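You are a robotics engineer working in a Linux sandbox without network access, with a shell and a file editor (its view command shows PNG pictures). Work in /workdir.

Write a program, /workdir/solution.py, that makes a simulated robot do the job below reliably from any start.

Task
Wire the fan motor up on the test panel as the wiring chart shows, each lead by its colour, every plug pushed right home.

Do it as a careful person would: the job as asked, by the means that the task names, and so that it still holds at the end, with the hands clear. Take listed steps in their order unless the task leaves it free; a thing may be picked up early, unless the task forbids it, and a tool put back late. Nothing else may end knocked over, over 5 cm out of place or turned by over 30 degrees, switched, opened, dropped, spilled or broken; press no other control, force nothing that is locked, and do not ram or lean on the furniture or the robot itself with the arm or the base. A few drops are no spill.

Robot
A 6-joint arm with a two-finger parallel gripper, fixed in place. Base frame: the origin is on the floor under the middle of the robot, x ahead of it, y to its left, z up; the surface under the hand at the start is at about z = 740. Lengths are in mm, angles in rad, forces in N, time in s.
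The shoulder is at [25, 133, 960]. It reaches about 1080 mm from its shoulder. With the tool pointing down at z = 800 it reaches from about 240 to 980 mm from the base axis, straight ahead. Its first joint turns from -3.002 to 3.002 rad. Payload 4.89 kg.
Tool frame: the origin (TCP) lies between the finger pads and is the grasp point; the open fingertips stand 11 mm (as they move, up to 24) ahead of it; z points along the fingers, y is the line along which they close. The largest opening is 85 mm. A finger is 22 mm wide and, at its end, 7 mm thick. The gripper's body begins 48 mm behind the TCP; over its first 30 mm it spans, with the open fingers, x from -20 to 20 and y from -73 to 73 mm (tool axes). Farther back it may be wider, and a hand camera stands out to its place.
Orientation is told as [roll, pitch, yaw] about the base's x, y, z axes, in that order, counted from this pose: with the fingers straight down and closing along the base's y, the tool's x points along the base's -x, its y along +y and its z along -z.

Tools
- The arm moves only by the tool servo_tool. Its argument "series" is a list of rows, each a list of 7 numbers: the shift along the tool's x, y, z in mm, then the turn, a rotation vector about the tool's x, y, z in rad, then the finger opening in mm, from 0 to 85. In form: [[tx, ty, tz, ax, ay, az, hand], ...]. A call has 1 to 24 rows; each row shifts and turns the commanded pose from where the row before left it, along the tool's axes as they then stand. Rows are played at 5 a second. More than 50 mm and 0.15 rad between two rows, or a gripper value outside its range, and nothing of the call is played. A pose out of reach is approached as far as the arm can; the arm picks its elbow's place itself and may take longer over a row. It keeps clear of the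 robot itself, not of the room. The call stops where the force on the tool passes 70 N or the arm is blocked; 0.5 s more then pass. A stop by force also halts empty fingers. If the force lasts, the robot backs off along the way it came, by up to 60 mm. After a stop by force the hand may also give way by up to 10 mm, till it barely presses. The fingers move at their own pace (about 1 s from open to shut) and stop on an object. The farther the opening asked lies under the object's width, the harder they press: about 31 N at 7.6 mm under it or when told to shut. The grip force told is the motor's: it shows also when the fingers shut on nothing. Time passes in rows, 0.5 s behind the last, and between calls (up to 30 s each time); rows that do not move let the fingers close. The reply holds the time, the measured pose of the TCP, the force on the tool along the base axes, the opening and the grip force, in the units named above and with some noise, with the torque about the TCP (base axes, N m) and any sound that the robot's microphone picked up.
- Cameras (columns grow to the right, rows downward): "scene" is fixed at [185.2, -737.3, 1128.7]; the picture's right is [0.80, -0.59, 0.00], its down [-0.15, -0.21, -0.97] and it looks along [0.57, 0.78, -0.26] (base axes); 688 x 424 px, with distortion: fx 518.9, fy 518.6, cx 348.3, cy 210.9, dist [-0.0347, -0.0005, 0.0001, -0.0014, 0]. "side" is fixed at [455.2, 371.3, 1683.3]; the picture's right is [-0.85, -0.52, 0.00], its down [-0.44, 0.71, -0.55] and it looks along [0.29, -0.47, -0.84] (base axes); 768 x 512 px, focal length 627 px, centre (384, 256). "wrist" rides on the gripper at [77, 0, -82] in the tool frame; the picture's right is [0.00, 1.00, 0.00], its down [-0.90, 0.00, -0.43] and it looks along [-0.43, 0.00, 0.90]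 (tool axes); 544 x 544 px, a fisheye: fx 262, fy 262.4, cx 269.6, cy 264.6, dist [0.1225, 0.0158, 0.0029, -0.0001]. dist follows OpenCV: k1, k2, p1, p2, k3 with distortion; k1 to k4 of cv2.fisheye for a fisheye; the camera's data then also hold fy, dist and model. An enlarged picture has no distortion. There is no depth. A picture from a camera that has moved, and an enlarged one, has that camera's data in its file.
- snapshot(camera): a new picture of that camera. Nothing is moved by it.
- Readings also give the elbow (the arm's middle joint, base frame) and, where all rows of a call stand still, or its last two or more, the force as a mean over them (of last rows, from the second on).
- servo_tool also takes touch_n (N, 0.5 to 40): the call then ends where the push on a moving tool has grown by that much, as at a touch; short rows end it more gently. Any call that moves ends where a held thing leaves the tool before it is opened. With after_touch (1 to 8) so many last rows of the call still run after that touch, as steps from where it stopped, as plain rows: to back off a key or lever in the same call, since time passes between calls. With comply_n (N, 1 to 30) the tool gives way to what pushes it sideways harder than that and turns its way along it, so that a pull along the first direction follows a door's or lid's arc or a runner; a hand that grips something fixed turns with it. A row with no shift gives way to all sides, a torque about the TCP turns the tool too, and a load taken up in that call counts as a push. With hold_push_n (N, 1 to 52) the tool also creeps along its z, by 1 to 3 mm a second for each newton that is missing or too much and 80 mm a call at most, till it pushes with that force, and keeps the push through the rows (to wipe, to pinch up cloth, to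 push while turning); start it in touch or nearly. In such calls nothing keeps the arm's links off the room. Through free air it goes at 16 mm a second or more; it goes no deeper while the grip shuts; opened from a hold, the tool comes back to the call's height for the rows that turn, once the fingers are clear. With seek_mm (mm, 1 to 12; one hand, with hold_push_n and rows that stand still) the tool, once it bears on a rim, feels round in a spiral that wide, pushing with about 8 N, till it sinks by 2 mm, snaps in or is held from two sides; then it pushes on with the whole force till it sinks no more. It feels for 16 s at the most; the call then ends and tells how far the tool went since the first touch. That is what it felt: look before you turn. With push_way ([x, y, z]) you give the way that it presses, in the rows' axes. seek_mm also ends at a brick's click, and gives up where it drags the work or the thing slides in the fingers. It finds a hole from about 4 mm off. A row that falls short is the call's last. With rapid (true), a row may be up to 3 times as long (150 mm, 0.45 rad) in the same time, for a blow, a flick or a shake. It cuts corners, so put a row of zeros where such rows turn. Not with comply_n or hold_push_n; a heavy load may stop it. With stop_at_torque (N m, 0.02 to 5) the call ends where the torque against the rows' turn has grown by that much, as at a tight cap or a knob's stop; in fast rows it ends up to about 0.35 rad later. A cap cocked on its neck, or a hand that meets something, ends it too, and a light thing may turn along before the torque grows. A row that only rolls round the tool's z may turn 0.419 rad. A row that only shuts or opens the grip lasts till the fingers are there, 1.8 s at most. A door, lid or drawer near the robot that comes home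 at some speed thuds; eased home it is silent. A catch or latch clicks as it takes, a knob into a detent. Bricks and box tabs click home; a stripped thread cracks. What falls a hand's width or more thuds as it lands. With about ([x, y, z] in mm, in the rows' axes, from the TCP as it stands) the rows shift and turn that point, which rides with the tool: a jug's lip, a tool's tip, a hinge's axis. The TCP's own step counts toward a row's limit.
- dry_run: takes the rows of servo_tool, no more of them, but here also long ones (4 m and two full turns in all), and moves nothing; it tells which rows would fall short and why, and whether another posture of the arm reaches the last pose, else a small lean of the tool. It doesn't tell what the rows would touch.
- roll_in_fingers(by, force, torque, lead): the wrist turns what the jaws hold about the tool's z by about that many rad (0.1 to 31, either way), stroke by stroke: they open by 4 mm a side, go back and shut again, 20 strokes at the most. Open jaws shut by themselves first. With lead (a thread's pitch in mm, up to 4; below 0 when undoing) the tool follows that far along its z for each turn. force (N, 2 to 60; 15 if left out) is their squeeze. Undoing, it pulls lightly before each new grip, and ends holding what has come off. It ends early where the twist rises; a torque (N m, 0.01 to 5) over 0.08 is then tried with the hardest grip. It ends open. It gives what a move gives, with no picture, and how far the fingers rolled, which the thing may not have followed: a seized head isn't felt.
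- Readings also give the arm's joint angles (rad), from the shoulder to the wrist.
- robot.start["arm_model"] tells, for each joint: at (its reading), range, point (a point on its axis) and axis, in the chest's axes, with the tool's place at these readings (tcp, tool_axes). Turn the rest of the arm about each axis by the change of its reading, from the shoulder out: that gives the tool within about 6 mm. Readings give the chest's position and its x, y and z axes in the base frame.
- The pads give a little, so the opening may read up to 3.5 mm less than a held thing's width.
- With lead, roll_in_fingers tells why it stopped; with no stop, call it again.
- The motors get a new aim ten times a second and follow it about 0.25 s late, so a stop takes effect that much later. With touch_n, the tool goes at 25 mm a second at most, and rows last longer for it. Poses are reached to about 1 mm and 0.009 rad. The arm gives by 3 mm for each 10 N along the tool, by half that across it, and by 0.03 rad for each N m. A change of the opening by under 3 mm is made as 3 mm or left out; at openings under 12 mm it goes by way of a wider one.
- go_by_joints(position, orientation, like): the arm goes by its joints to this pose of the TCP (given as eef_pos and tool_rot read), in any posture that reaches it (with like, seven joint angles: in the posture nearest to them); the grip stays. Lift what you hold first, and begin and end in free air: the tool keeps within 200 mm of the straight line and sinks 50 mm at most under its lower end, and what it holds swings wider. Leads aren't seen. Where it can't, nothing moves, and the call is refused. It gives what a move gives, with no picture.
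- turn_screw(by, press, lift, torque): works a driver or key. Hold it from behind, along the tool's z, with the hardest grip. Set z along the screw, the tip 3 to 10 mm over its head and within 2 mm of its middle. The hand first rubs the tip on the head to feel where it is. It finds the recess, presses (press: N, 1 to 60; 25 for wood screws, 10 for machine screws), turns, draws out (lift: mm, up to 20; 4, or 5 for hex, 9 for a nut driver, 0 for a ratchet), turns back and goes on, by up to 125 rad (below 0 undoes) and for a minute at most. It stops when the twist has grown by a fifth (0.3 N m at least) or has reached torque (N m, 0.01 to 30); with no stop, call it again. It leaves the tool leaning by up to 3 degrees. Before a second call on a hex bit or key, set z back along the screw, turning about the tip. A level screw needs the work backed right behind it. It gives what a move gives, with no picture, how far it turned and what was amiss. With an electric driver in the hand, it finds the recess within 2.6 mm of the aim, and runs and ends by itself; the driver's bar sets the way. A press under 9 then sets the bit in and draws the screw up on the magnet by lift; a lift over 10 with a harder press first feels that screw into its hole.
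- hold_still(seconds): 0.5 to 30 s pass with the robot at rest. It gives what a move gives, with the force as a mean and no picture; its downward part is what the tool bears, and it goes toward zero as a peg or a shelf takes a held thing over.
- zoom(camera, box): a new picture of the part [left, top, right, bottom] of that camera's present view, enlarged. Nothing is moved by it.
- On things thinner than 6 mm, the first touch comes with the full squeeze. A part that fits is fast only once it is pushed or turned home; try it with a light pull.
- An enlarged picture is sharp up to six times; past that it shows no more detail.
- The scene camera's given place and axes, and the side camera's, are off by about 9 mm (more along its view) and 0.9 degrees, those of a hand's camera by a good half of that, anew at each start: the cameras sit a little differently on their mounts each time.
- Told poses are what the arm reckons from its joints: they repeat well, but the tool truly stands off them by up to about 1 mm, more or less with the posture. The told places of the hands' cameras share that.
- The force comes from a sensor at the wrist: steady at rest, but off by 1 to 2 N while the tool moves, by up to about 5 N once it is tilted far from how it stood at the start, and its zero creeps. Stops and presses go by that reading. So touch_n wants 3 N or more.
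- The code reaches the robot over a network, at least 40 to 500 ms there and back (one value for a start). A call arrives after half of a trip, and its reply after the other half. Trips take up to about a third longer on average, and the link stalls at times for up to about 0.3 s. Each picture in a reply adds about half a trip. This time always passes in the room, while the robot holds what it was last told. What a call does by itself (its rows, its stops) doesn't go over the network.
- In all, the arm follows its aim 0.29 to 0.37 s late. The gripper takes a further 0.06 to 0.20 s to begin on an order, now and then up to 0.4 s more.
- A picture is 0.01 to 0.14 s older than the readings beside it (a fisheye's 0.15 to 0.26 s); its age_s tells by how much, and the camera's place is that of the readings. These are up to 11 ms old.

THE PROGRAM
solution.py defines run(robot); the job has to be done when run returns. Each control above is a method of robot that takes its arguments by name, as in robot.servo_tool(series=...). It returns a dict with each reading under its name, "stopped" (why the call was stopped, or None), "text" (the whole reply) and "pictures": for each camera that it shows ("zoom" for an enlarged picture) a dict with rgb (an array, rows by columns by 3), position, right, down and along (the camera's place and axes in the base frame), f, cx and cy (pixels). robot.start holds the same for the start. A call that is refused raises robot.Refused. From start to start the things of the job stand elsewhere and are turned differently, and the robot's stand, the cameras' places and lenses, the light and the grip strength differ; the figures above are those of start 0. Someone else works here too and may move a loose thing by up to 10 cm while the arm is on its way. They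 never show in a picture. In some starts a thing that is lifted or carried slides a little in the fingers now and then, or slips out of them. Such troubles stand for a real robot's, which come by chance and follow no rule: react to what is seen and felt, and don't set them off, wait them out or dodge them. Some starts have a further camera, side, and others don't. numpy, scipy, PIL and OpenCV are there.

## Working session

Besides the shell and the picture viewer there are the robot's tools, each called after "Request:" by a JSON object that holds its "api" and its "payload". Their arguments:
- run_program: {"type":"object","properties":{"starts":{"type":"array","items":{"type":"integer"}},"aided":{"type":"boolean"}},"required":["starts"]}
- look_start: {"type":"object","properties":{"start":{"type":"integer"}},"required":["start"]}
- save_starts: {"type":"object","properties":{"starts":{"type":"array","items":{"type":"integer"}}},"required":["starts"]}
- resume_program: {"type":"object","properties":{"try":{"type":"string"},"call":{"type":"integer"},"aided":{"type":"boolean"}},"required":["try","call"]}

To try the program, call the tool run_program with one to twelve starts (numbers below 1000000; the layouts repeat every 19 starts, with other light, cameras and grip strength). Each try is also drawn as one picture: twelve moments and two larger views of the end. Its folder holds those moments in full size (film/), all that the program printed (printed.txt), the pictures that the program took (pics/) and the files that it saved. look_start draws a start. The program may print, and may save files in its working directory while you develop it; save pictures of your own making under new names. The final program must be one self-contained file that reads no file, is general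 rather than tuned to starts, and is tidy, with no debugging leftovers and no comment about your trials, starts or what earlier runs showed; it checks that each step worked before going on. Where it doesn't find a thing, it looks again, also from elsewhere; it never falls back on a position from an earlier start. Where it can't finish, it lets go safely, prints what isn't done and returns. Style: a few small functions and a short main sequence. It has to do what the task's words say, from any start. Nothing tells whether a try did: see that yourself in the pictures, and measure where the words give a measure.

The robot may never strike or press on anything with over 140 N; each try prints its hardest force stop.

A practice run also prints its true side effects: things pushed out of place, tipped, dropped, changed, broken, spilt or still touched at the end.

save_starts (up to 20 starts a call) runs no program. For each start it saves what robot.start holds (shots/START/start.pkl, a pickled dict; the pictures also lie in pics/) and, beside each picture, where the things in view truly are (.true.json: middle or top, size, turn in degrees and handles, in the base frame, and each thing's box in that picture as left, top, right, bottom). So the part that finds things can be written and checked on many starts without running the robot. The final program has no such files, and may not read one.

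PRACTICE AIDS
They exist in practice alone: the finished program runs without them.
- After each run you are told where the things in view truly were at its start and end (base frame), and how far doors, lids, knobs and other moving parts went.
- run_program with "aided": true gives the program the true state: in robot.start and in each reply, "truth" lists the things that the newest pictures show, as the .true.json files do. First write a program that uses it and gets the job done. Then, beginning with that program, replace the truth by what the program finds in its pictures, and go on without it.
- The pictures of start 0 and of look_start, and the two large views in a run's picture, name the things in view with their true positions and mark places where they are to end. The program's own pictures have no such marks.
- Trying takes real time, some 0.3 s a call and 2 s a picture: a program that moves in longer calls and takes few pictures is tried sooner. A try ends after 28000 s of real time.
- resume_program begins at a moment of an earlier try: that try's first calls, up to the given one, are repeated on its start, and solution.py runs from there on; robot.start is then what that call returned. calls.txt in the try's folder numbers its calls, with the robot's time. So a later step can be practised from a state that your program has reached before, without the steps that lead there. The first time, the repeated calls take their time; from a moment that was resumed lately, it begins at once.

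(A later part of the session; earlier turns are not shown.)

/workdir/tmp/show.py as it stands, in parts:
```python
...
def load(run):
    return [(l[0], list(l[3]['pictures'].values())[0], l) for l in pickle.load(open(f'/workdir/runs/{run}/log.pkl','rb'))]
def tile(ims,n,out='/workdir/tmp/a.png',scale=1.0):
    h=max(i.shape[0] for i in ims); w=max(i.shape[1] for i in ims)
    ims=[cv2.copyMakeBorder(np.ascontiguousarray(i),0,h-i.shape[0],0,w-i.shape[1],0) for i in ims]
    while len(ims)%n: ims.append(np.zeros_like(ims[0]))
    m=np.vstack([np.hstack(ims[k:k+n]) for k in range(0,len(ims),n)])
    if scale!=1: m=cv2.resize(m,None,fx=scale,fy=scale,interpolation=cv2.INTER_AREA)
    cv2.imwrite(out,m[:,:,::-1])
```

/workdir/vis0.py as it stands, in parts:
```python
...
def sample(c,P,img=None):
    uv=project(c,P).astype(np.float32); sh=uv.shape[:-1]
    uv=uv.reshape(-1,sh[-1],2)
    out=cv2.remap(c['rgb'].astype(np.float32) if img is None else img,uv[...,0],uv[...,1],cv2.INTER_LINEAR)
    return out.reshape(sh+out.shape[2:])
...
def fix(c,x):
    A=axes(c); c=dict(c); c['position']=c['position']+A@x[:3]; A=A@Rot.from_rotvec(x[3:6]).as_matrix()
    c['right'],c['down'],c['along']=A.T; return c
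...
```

View /workdir/tmp/a.png

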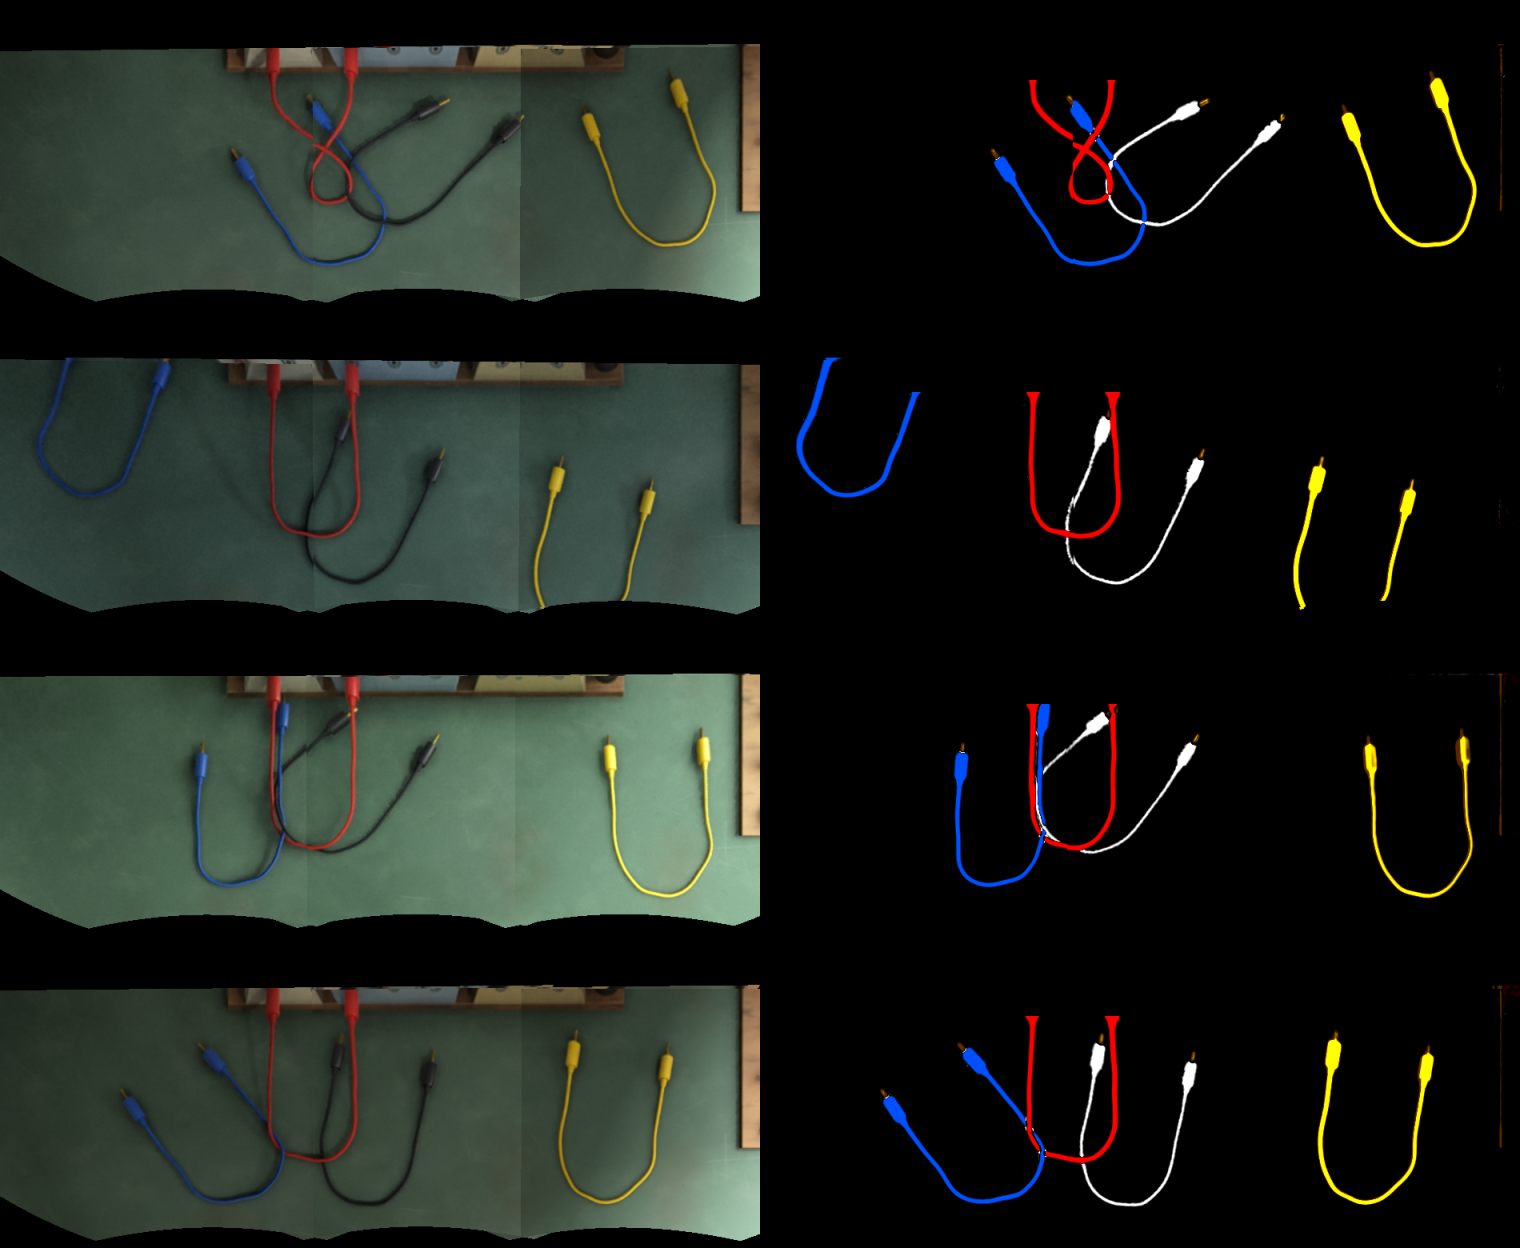

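```bash
cd /workdir; sed -n '/^def run/,$p' runs/006_start0/solution.py; python3 - <<'E'
import json,glob,numpy as np,pickle
for s in range(19):
    T={}
    for f in glob.glob(f'/workdir/shots/{s}/pics/*.true.json'):
        d=json.load(open(f))
        L=d if isinstance(d,list) else d.get('things',d)
        for t in L:
            T[(t['name'],tuple(t['centre']))]=t
    if s==0: print(sorted(set(k[0] for k in T)))
E
```

```text
def run(robot):
    out=open('notes.txt','w'); np.set_printoptions(precision=1,suppress=True)
    def say(*s): print(*s,file=out,flush=True)
    def rep(n): r=a.last; say(' ',n,r['t'],r['eef_pos'],r['ft_force'],r['opening'],r['grasp_force'],(r['stopped'] or '')[:50],[l[:70] for l in r['text'].split('\n') if not l.startswith(('t:','eef','tool_rot','ft_','opening','grasp','joint','elbow','chest','stopped','mean'))])
    def still(): a.last=robot.hold_still(seconds=0.5)
    def zoom(n,P,half):
        c=fix(cam_now(a),x)
        pts=np.array(P)+half*np.array([[i,j,k] for i in(-1,1) for j in(-1,1) for k in (-1,1)])*0.7
        r=robot.zoom(camera='wrist',box=box_of(c,pts)); a.keep(n,r); return r
    def plugs(truth,col):
        o=[]; lead=[t for t in truth if t['name']==col+' test lead']
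        for t in truth:
            if t['name']==col+' plug':
                P=np.array(t['centre']); d=level(np.radians(t['yaw']+90))
                if lead:
                    e=min([np.array(q) for q in lead[0]['corners']],key=lambda q:abs(np.linalg.norm(q-P)-25)); 
                    if abs(np.linalg.norm(e-P)-25)<4:
                        e=(P-e)/np.linalg.norm(P-e)
                        if e@d<0.97: say('dir',d,e,t); d=e
                o.append((P,np.arctan2(d[1],d[0]),t))
        return o
    def survey(col):
        found=[]; a.hand=85
        for off in (-70,190,450):
            R=aim(0,0.15); q=S[0]+[-190,-off,0]; q[2]=740+240; a.go(q-R@CAM,R); still()
            r=robot.snapshot(camera='wrist'); a.keep('survey',r)
            for p in plugs(r['truth'],col):
                if all(np.linalg.norm(p[0]-f[0])>8 for f in found) and np.linalg.norm(S-[10,0,0]-p[0],axis=1).min()>8: found.append(p)
        return found
    a = Arm(robot)
    x,n,e=calibrate(a); say(x,n,e); S=row_of(x); pickle.dump(x,open('x.pkl','wb')); n=level(x[9])
    try:
      for col,slots in WIRES.items():
        slots=list(slots)
        for _ in range(4):
            if not slots: break
            F=survey(col); say(col,[(f[0],round(np.degrees(f[1]))) for f in F])
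            if not F: break
            if len(F)==2:
                opts=[]
                for i in (0,1):
                    for k in slots:
                        widen=(S[k][1]-F[1-i][0][1])*np.sign(F[i][0][1]-F[1-i][0][1])
                        opts.append((np.linalg.norm(S[k]-F[1-i][0])+5*max(0,70-widen),i,k))
                _,i,k=min(opts)
            else: i,k=0,slots[0]
            P,yaw,t=F[i]; say('to',k)
            a.hand=40
            R=aim(yaw,0); a.go(P+[0,0,170]-R@CAM,R); still(); r=zoom('top',P,60)
            c=plugs(r['truth'],col)
            if not c: say('gone'); continue
            P,yaw,t=min(c,key=lambda p:np.linalg.norm(p[0]-P)); d=level(yaw); say(' ',t)
            a.hand=22; lean=0.25; R=aim(yaw,lean); G=P-8*d
            a.go(G+[0,0,60]-R@[0,0,20],R); still(); zoom('pre',P,40)
            a.go(G+[0,0,12]-R@[0,0,20],R); rep('above')
            a.go(G+[0,0,0]-R@[0,0,20],R,step=3,touch_n=4); rep('touch')
            a.hand=0; a.play([[0,0,0,0,0,0,0]]); rep('shut'); r=zoom('shut',P,35)
            grip=R.T@(P+26.5*d-a.pose[0]); say('  tip in tool',grip)
            a.go(a.pose[0]+[0,0,65],R)
            R=aim(x[9],lean)
            a.go(S[k]-60*n+[0,0,35]-R@grip,R,step=25); rep('near'); still(); r=zoom('held',a.pose[0]+R@grip-22*n,35)
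            c=plugs(r['truth'],col); c=[p for p in c if np.linalg.norm(p[0]-a.pose[0])<45]
            if not c:
                say('lost'); a.hand=30; a.play([[0,0,0,0,0,0,30]]); continue
            say('  ',c[0][2]); g2=R.T@(c[0][0]+26.5*level(c[0][1])-a.pose[0]); say('  tip now',g2)
            if np.linalg.norm(g2-grip)>2: grip=g2
            a.play(a.rows([(S[k]-20*n-R@grip,R),(S[k]-8*n-R@grip,R)],12)); still(); rep('front'); say('  off',S[k]-8*n-R@grip-a.pose[0])
            a.go(S[k]-6*n-R@grip,R); still(); say('  off',S[k]-6*n-R@grip-a.pose[0]); zoom('front',S[k]-22*n,35)
            step=[*(R.T@n*2),0,0,0,0]
            a.play([step]*7,touch_n=7); rep('enter'); depth=(a.pose[0]+R@grip-S[k])@n; say('  depth',depth)
            if depth<3:
                a.play([[0,0,0,0,0,0,0]]*4,hold_push_n=12,seek_mm=4,push_way=[float(v) for v in R.T@n]); rep('seek'); say(a.last['text'][-300:])
            a.play([step]*8,touch_n=22); rep('home'); say('  depth',(a.pose[0]+R@grip-S[k])@n)
            a.hand=26; a.play([[0,0,0,0,0,0,26]])
            a.go(a.pose[0]+[-15,0,70],R); still(); r=zoom('done',S[k]-20*n,35); 
            c=plugs(r['truth'],col); c=[p for p in c if np.linalg.norm(p[0]-S[k]+10*n)<3]; say('  seated',[p[0]-S[k] for p in c])
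            if c: slots.remove(k)
      survey('red')
    finally:
      pickle.dump(a.log, open('log.pkl','wb'))
['black plug', 'black test lead', 'blue plug', 'blue test lead', 'red plug', 'red test lead', 'yellow plug', 'yellow test lead']
```

```bash
cd /workdir; cat > tmp/lay.py <<'E'
import json,glob,numpy as np,cv2,pickle
from tmp.show import tile
COL={'red':(255,0,0),'yellow':(230,200,0),'blue':(0,80,255),'black':(0,0,0)}
ims=[]
for s in range(19):
    T={}
    for f in glob.glob(f'/workdir/shots/{s}/pics/*.true.json'):
        d=json.load(open(f))
        L=d if isinstance(d,list) else d.get('things',d)
        for t in L:
            T[(t['name'],tuple(t['centre']))]=t
    im=np.full((330,560,3),255,np.uint8)
    px=lambda P:(int((600-P[1])*0.5),int((1000-P[0])*0.55))
    for (n,c),t in T.items():
        col=COL[n.split()[0]]
        if 'lead' in n:
            cv2.polylines(im,[np.array([px(p) for p in t['corners']])],False,col,2)
        else: cv2.circle(im,px(c),5,col,-1)
    cv2.putText(im,str(s),(5,20),0,0.7,(0,0,0),2); cv2.rectangle(im,(0,0),(559,329),(0,0,0),1)
    ims.append(im)
    if s==0: print([t for (n,c),t in T.items() if 'lead' in n][0])
tile(ims,4,scale=0.8)
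E
python3 -m tmp.lay
```

```text
{'name': 'red test lead', 'centre': [645.0, -66.0, 744.0], 'corners': [[733.0, -3.0, 747.0], [597.0, -22.0, 743.0], [594.0, -107.0, 742.0], [732.0, -131.0, 747.0]], 'top_z': 747.0, 'box': [281, 288, 384, 333]}Traceback (most recent call last):
  File "<frozen runpy>", line 203, in _run_module_as_main
  File "<frozen runpy>", line 88, in _run_code
  File "/workdir/tmp/lay.py", line 15, in <module>
    col=COL[n.split()[0]]
        ~~~^^^^^^^^^^^^^^
KeyError: 'wide'
```

View /workdir/tmp/a.png

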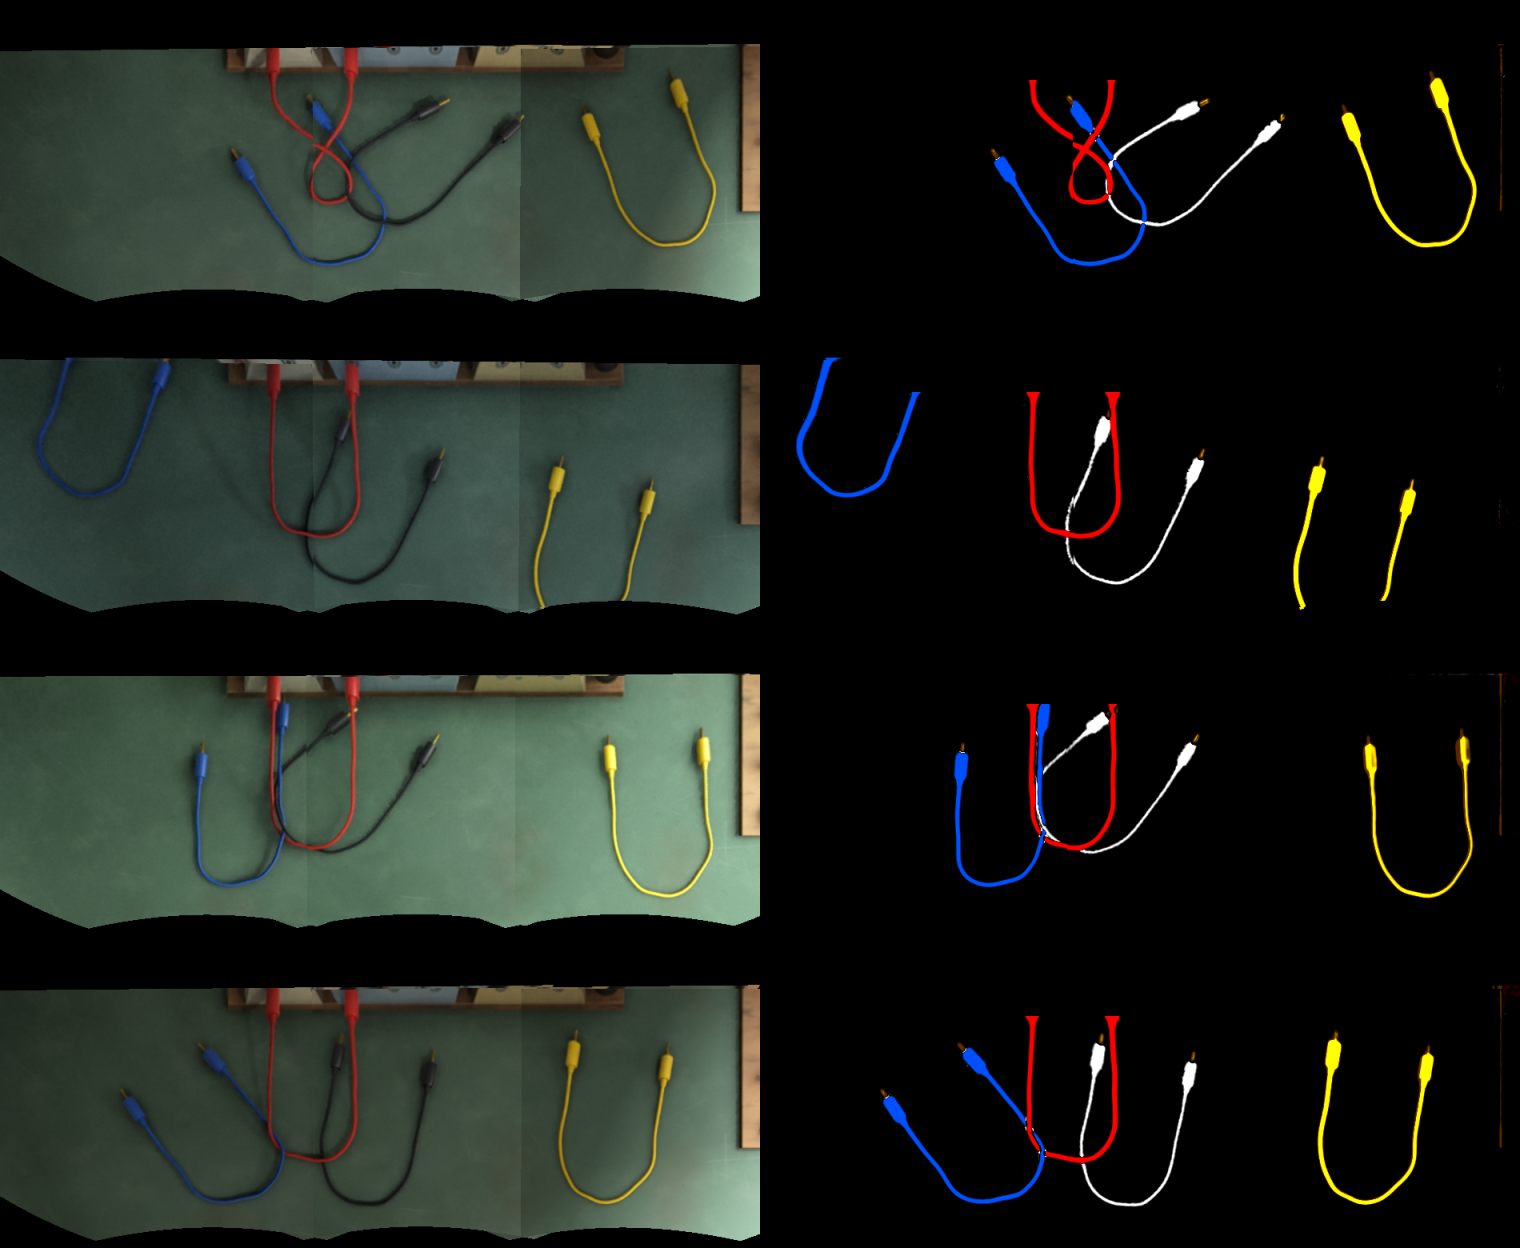

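```bash
cd /workdir; grep -ho '"name": "[^"]*"' shots/*/pics/*.true.json | sort | uniq -c; grep -l wide shots/*/pics/*.true.json; sed -i "s/col=COL\[n.split()\[0\]\]/col=COL.get(n.split()[0],(0,200,0))/" tmp/lay.py; python3 -m tmp.lay
```

```text
    114 "name": "black plug"
     57 "name": "black test lead"
    114 "name": "blue plug"
     57 "name": "blue test lead"
      3 "name": "brass bush"
    114 "name": "red plug"
     57 "name": "red test lead"
     21 "name": "wide washer"
     12 "name": "wing nut"
      6 "name": "wiring chart"
    114 "name": "yellow plug"
     57 "name": "yellow test lead"
shots/1/pics/000_scene.true.json
shots/1/pics/000_side.true.json
shots/1/pics/000_wrist.true.json
shots/10/pics/000_scene.true.json
shots/10/pics/000_side.true.json
shots/10/pics/000_wrist.true.json
shots/11/pics/000_scene.true.json
shots/11/pics/000_side.true.json
shots/11/pics/000_wrist.true.json
shots/12/pics/000_scene.true.json
shots/12/pics/000_side.true.json
shots/12/pics/000_wrist.true.json
shots/17/pics/000_scene.true.json
shots/17/pics/000_side.true.json
shots/17/pics/000_wrist.true.json
{'name': 'red test lead', 'centre': [645.0, -66.0, 744.0], 'corners': [[733.0, -3.0, 747.0], [597.0, -22.0, 743.0], [594.0, -107.0, 742.0], [732.0, -131.0, 747.0]], 'top_z': 747.0, 'box': [281, 288, 384, 333]}
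```

View /workdir/tmp/a.png

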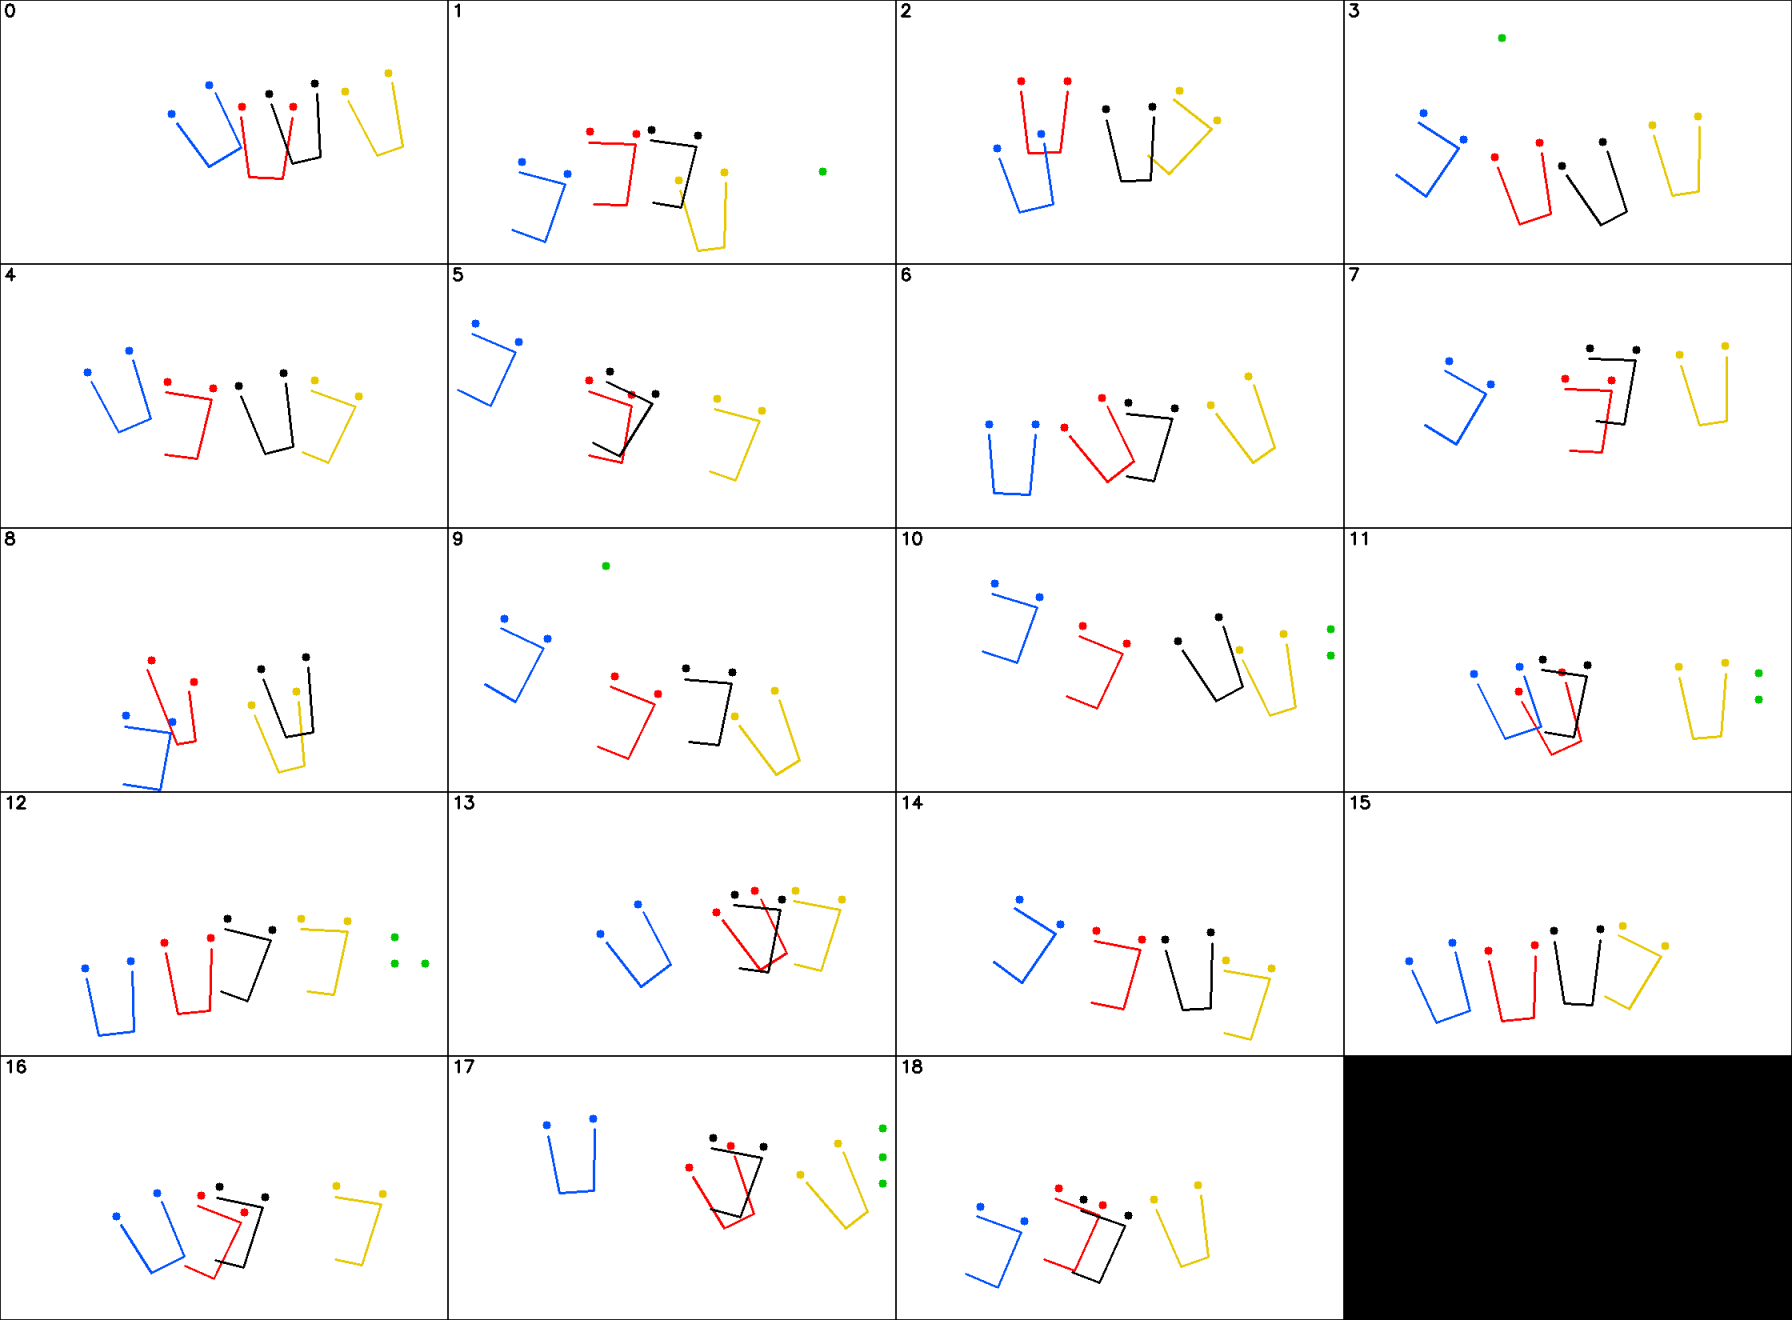

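```bash
cd /workdir; cat > tmp/v.py <<'E'
from tmp.show import *
ims=[]
for run,k in (('006_start16',1),('006_start11',2),('006_start5',4)):
    L=load(run)
    for n in ('top','shut','held','front','done'):
        l=[l for l in L if l[0]==n]; ims.append(l[min(k,len(l)-1)][1]['rgb'])
tile(ims,5,scale=0.6)
import json,glob
T={}
for f in glob.glob('shots/*/pics/000_side.true.json'):
    d=json.load(open(f)); L=d if isinstance(d,list) else d.get('things',d)
    for t in L:
        if 'plug' in t['name']: T[f,tuple(t['centre'])]=(t['tilt'],t['centre'][2])
import collections; print(sorted(collections.Counter(T.values()).items()))
T={}
for run in ['006_start0','006_start5','006_start11','006_start16']:
    for l in load(run):
        if l[0]=='top':
            for t in l[2][3]['truth']:
                if 'plug' in t['name'] and t['centre'][2]<770: T[run,tuple(t['centre'])]=(t['tilt'],t['centre'][2])
print(sorted(collections.Counter(T.values()).items()))
E
python3 -m tmp.v
```

```text
[((88, 747.0), 6), ((89, 747.0), 2), ((90, 747.0), 144)]
[((80, 748.0), 1), ((85, 747.0), 2), ((86, 747.0), 1), ((88, 747.0), 3), ((89, 747.0), 1), ((90, 747.0), 63)]
```

View /workdir/tmp/a.png

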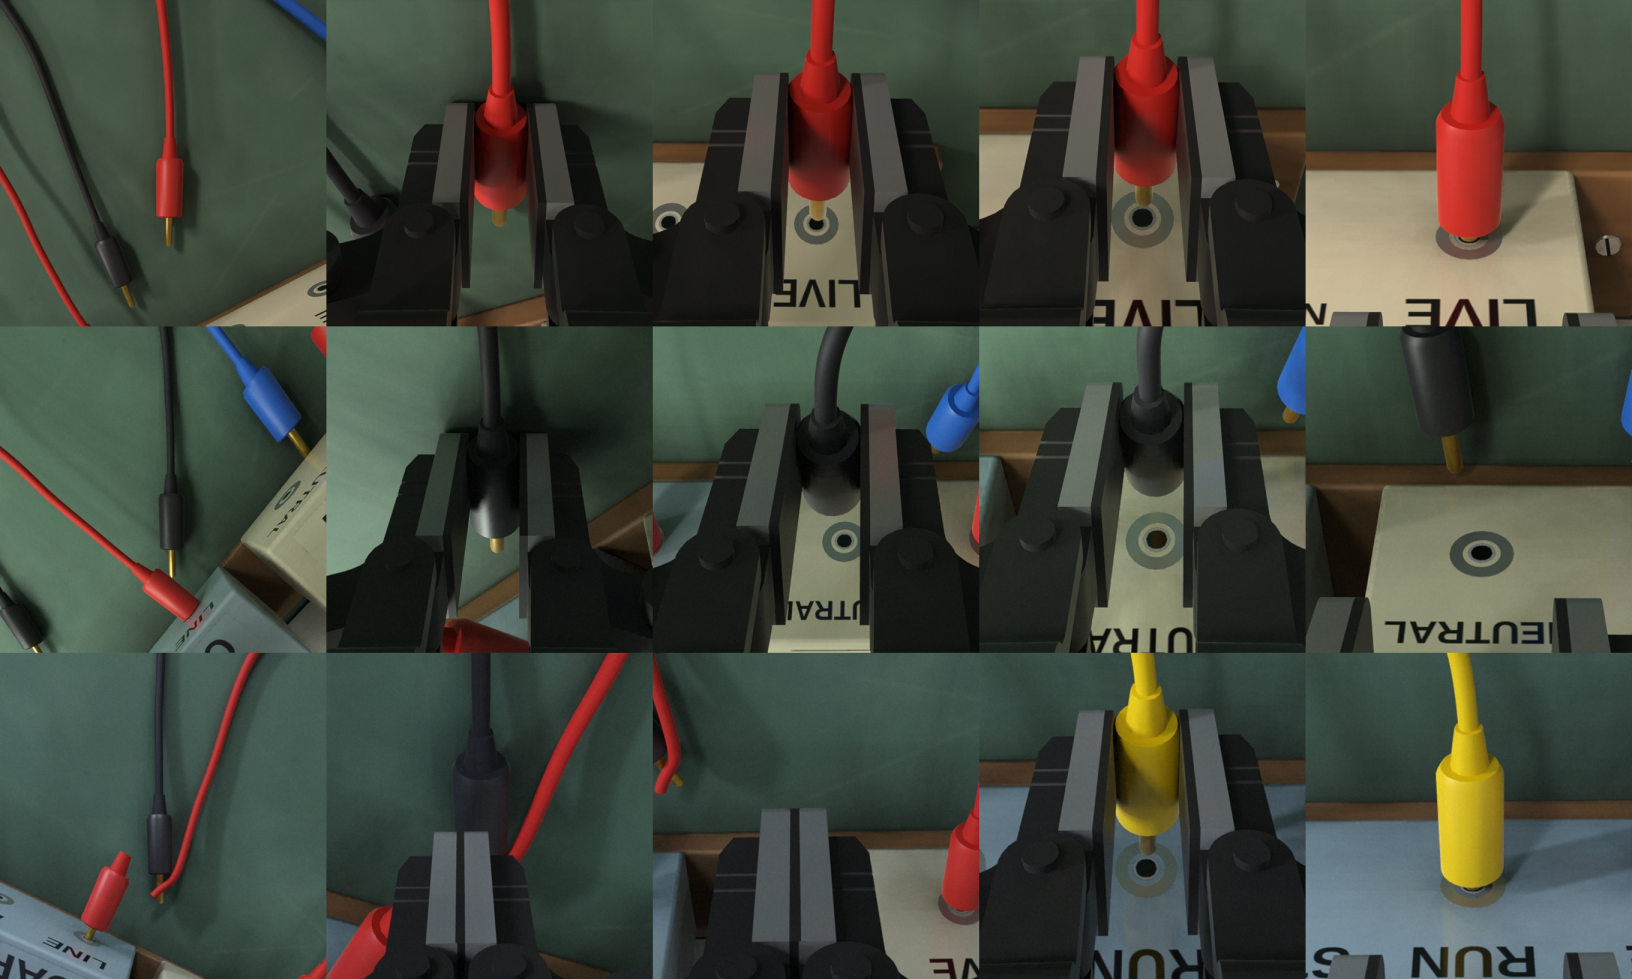

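```bash
cd /workdir; cat > tmp/v.py <<'E'
from tmp.show import *
ims=[]
L=load('006_start5')
idx=[i for i,l in enumerate(L) if l[0]=='top']
for i in idx[2:7]:
    ims.append(L[i][1]['rgb']); print(i,[(t['name'],t['centre'],t['yaw'],t['tilt']) for t in L[i][2][3]['truth'] if t['name']=='red plug'])
ims.append(L[idx[4]-2][1]['rgb'])
tile(ims,3,scale=0.8)
E
python3 -m tmp.v; tail -5 runs/006_start5/printed.txt; grep -n "stopped" runs/006_start5/notes.txt | cut -c1-170 | head -30
```

```text
31 [('red plug', [794.0, 295.0, 776.0], -90.0, 91), ('red plug', [793.0, 176.0, 775.0], -90.0, 92)]
40 [('red plug', [794.0, 295.0, 776.0], -90.0, 91), ('red plug', [793.0, 176.0, 775.0], -90.0, 92)]
47 [('red plug', [794.0, 295.0, 776.0], -90.0, 91), ('red plug', [792.0, 177.0, 775.0], -92.0, 92)]
54 [('red plug', [794.0, 295.0, 776.0], -90.0, 91), ('red plug', [791.0, 177.0, 775.0], -92.0, 92)]
61 [('red plug', [794.0, 295.0, 776.0], -90.0, 91), ('red plug', [791.0, 177.0, 775.0], -92.0, 93)]
17:  home 72.5 [783.3, 175.5, 796.2] [-0.3, 0.4, 3.4] 14.0 31.9 stopped in row 8: the force on the tool changed by []
35:  home 120.1 [782.7, 294.3, 795.9] [2.8, 0.8, 2.1] 14.0 32.0 stopped in row 8: the force on the tool changed by []
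52:  enter 177.7 [770.2, 10.6, 793.1] [-0.6, 0.5, -0.6] 14.0 31.8 stopped in row 6: the force on the tool changed by []
54:  seek 184.0 [781.9, 10.2, 796.9] [-1.7, -0.2, -0.5] 13.5 31.3 stopped in row 4: it sank and bears again, or is h ['the tool went since the first touch: [11.6, 0.0, 3.
59:stopped in row 4: it sank and bears again, or is held from two sides; the commanded pose is now the measured one
60:  home 186.5 [787.8, 10.4, 795.6] [-0.7, -0.2, -0.5] 13.5 32.0 stopped in row 8: the force on the tool changed by ['heard: snap']
67:  touch 216.3 [741.0, 181.3, 775.7] [0.5, 0.5, -0.4] 21.9 0.0 stopped in row 4: the force on the tool changed by []
70:  near 221.4 [727.6, 210.0, 836.2] [-0.7, 1.2, 1.9] 1.9 31.9 stopped in row 3: the force on the tool passed its ['heard: rip', 'stops so far: 1, the hardest at 76 N']
76:  touch 247.1 [748.9, 181.2, 791.8] [-4.4, -2.4, 6.3] 22.7 1.2 stopped in row 3: the force on the tool changed by ['stops so far: 1, the hardest at 76 N']
85:  touch 278.8 [749.5, 180.3, 791.5] [-4.5, -2.8, 6.1] 22.7 0.7 stopped in row 3: the force on the tool changed by ['stops so far: 1, the hardest at 76 N']
103:  enter 326.8 [771.3, -36.0, 793.9] [0.0, 0.3, -0.3] 14.0 31.4 stopped in row 7: the force on the tool changed by ['stops so far: 1, the hardest at 76 N']
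105:  seek 331.4 [782.8, -35.5, 795.4] [-0.9, 0.5, -1.0] 14.0 31.8 stopped in row 4: it sank and bears again, or is h ['the tool went since the first touch: [7.0, 0.0, 0.
110:stopped in row 4: it sank and bears again, or is held from two sides; the commanded pose is now the measured one
111:  home 333.3 [784.2, -35.3, 795.8] [-0.8, 0.7, 0.3] 14.0 32.2 stopped in row 6: the force on the tool changed by ['stops so far: 1, the hardest at 76 N']
129:  home 383.1 [783.1, 129.5, 795.6] [-0.8, 0.1, 2.6] 14.0 32.3 stopped in row 8: the force on the tool changed by ['stops so far: 1, the hardest at 76 N']
146:  enter 445.6 [775.9, 83.4, 794.9] [-0.1, 0.7, 0.2] 14.0 31.5 stopped in row 7: the force on the tool changed by ['stops so far: 1, the hardest at 76 N']
148:  home 448.0 [780.2, 83.2, 795.9] [-3.0, 1.5, 2.9] 14.0 31.7 stopped in row 8: the force on the tool changed by ['stops so far: 1, the hardest at 76 N']
183:  enter 562.9 [777.2, 83.0, 798.5] [-1.7, 0.5, -0.4] 13.2 32.1 stopped in row 7: the force on the tool changed by ['stops so far: 1, the hardest at 76 N']
```

View /workdir/tmp/a.png

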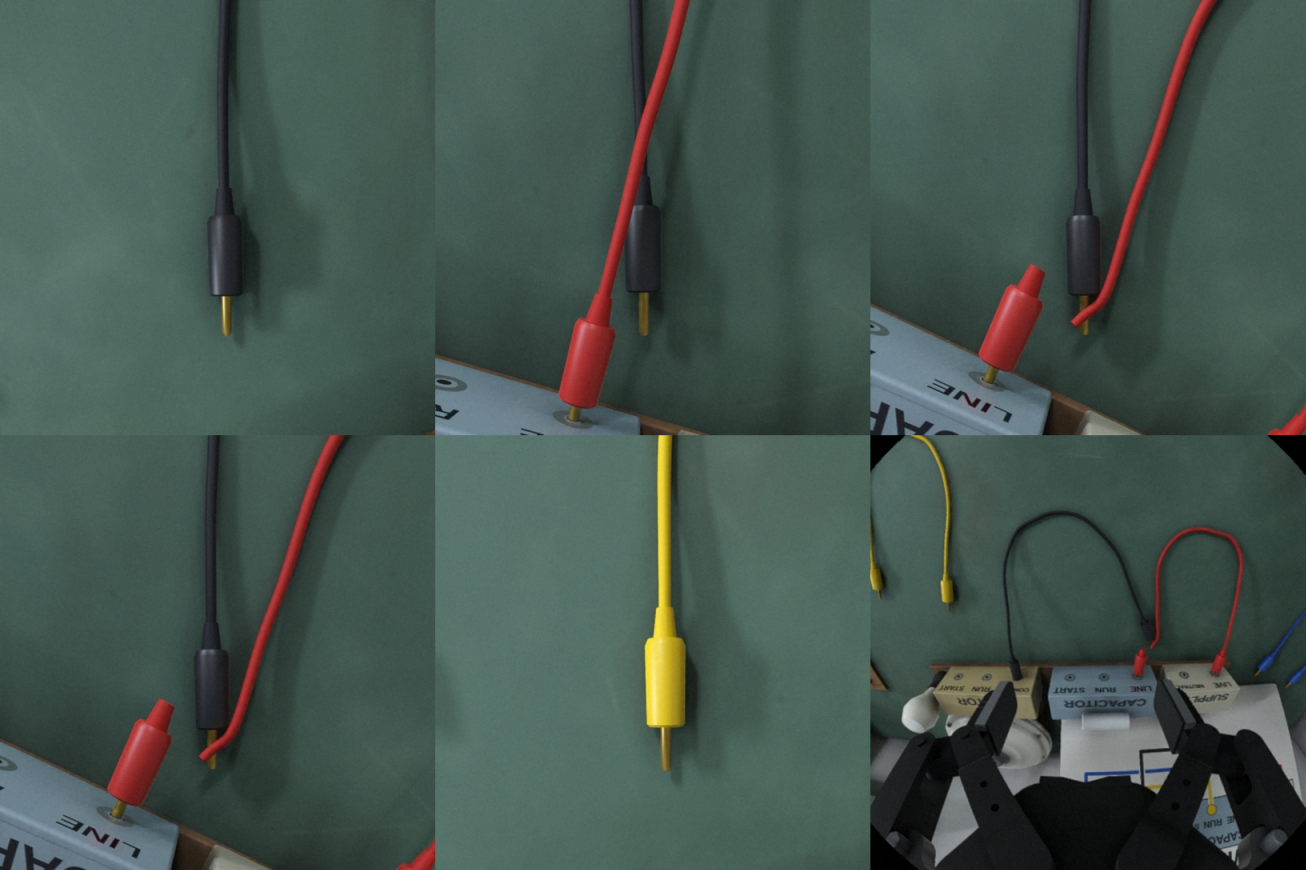

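```bash
cd /workdir; cat > tmp/v.py <<'E'
from tmp.show import *
from cam import *
exec(open('lib0.py').read()); exec(open('vis0.py').read())
ims=[]
for run in ['006_start0','006_start5','006_start11','006_start16']:
    L=load(run); x=pickle.load(open(f'runs/{run}/x.pkl','rb')); c=fix(L[0][1],x)
    A,H=np.meshgrid(np.arange(-260,320),np.arange(380,0,-1))
    P=np.array([x[6]+57,x[7],x[8]-36])+A[...,None]*np.array([0,-1,0])+H[...,None]*np.array([0.461,0,0.887])
    ims.append(sample(c,P).astype(np.uint8))
ims.append(L[0][1]['rgb'][100:480])
L=load('003_start1'); print([l[0] for l in L]); ims.append(cv2.resize([l for l in L if l[0]=='overz'][0][1]['rgb'],(380,380)))
tile(ims,3)
E
python3 -m tmp.v
```

```text
['over', 'overz', 'top', 'top', 'top']
```

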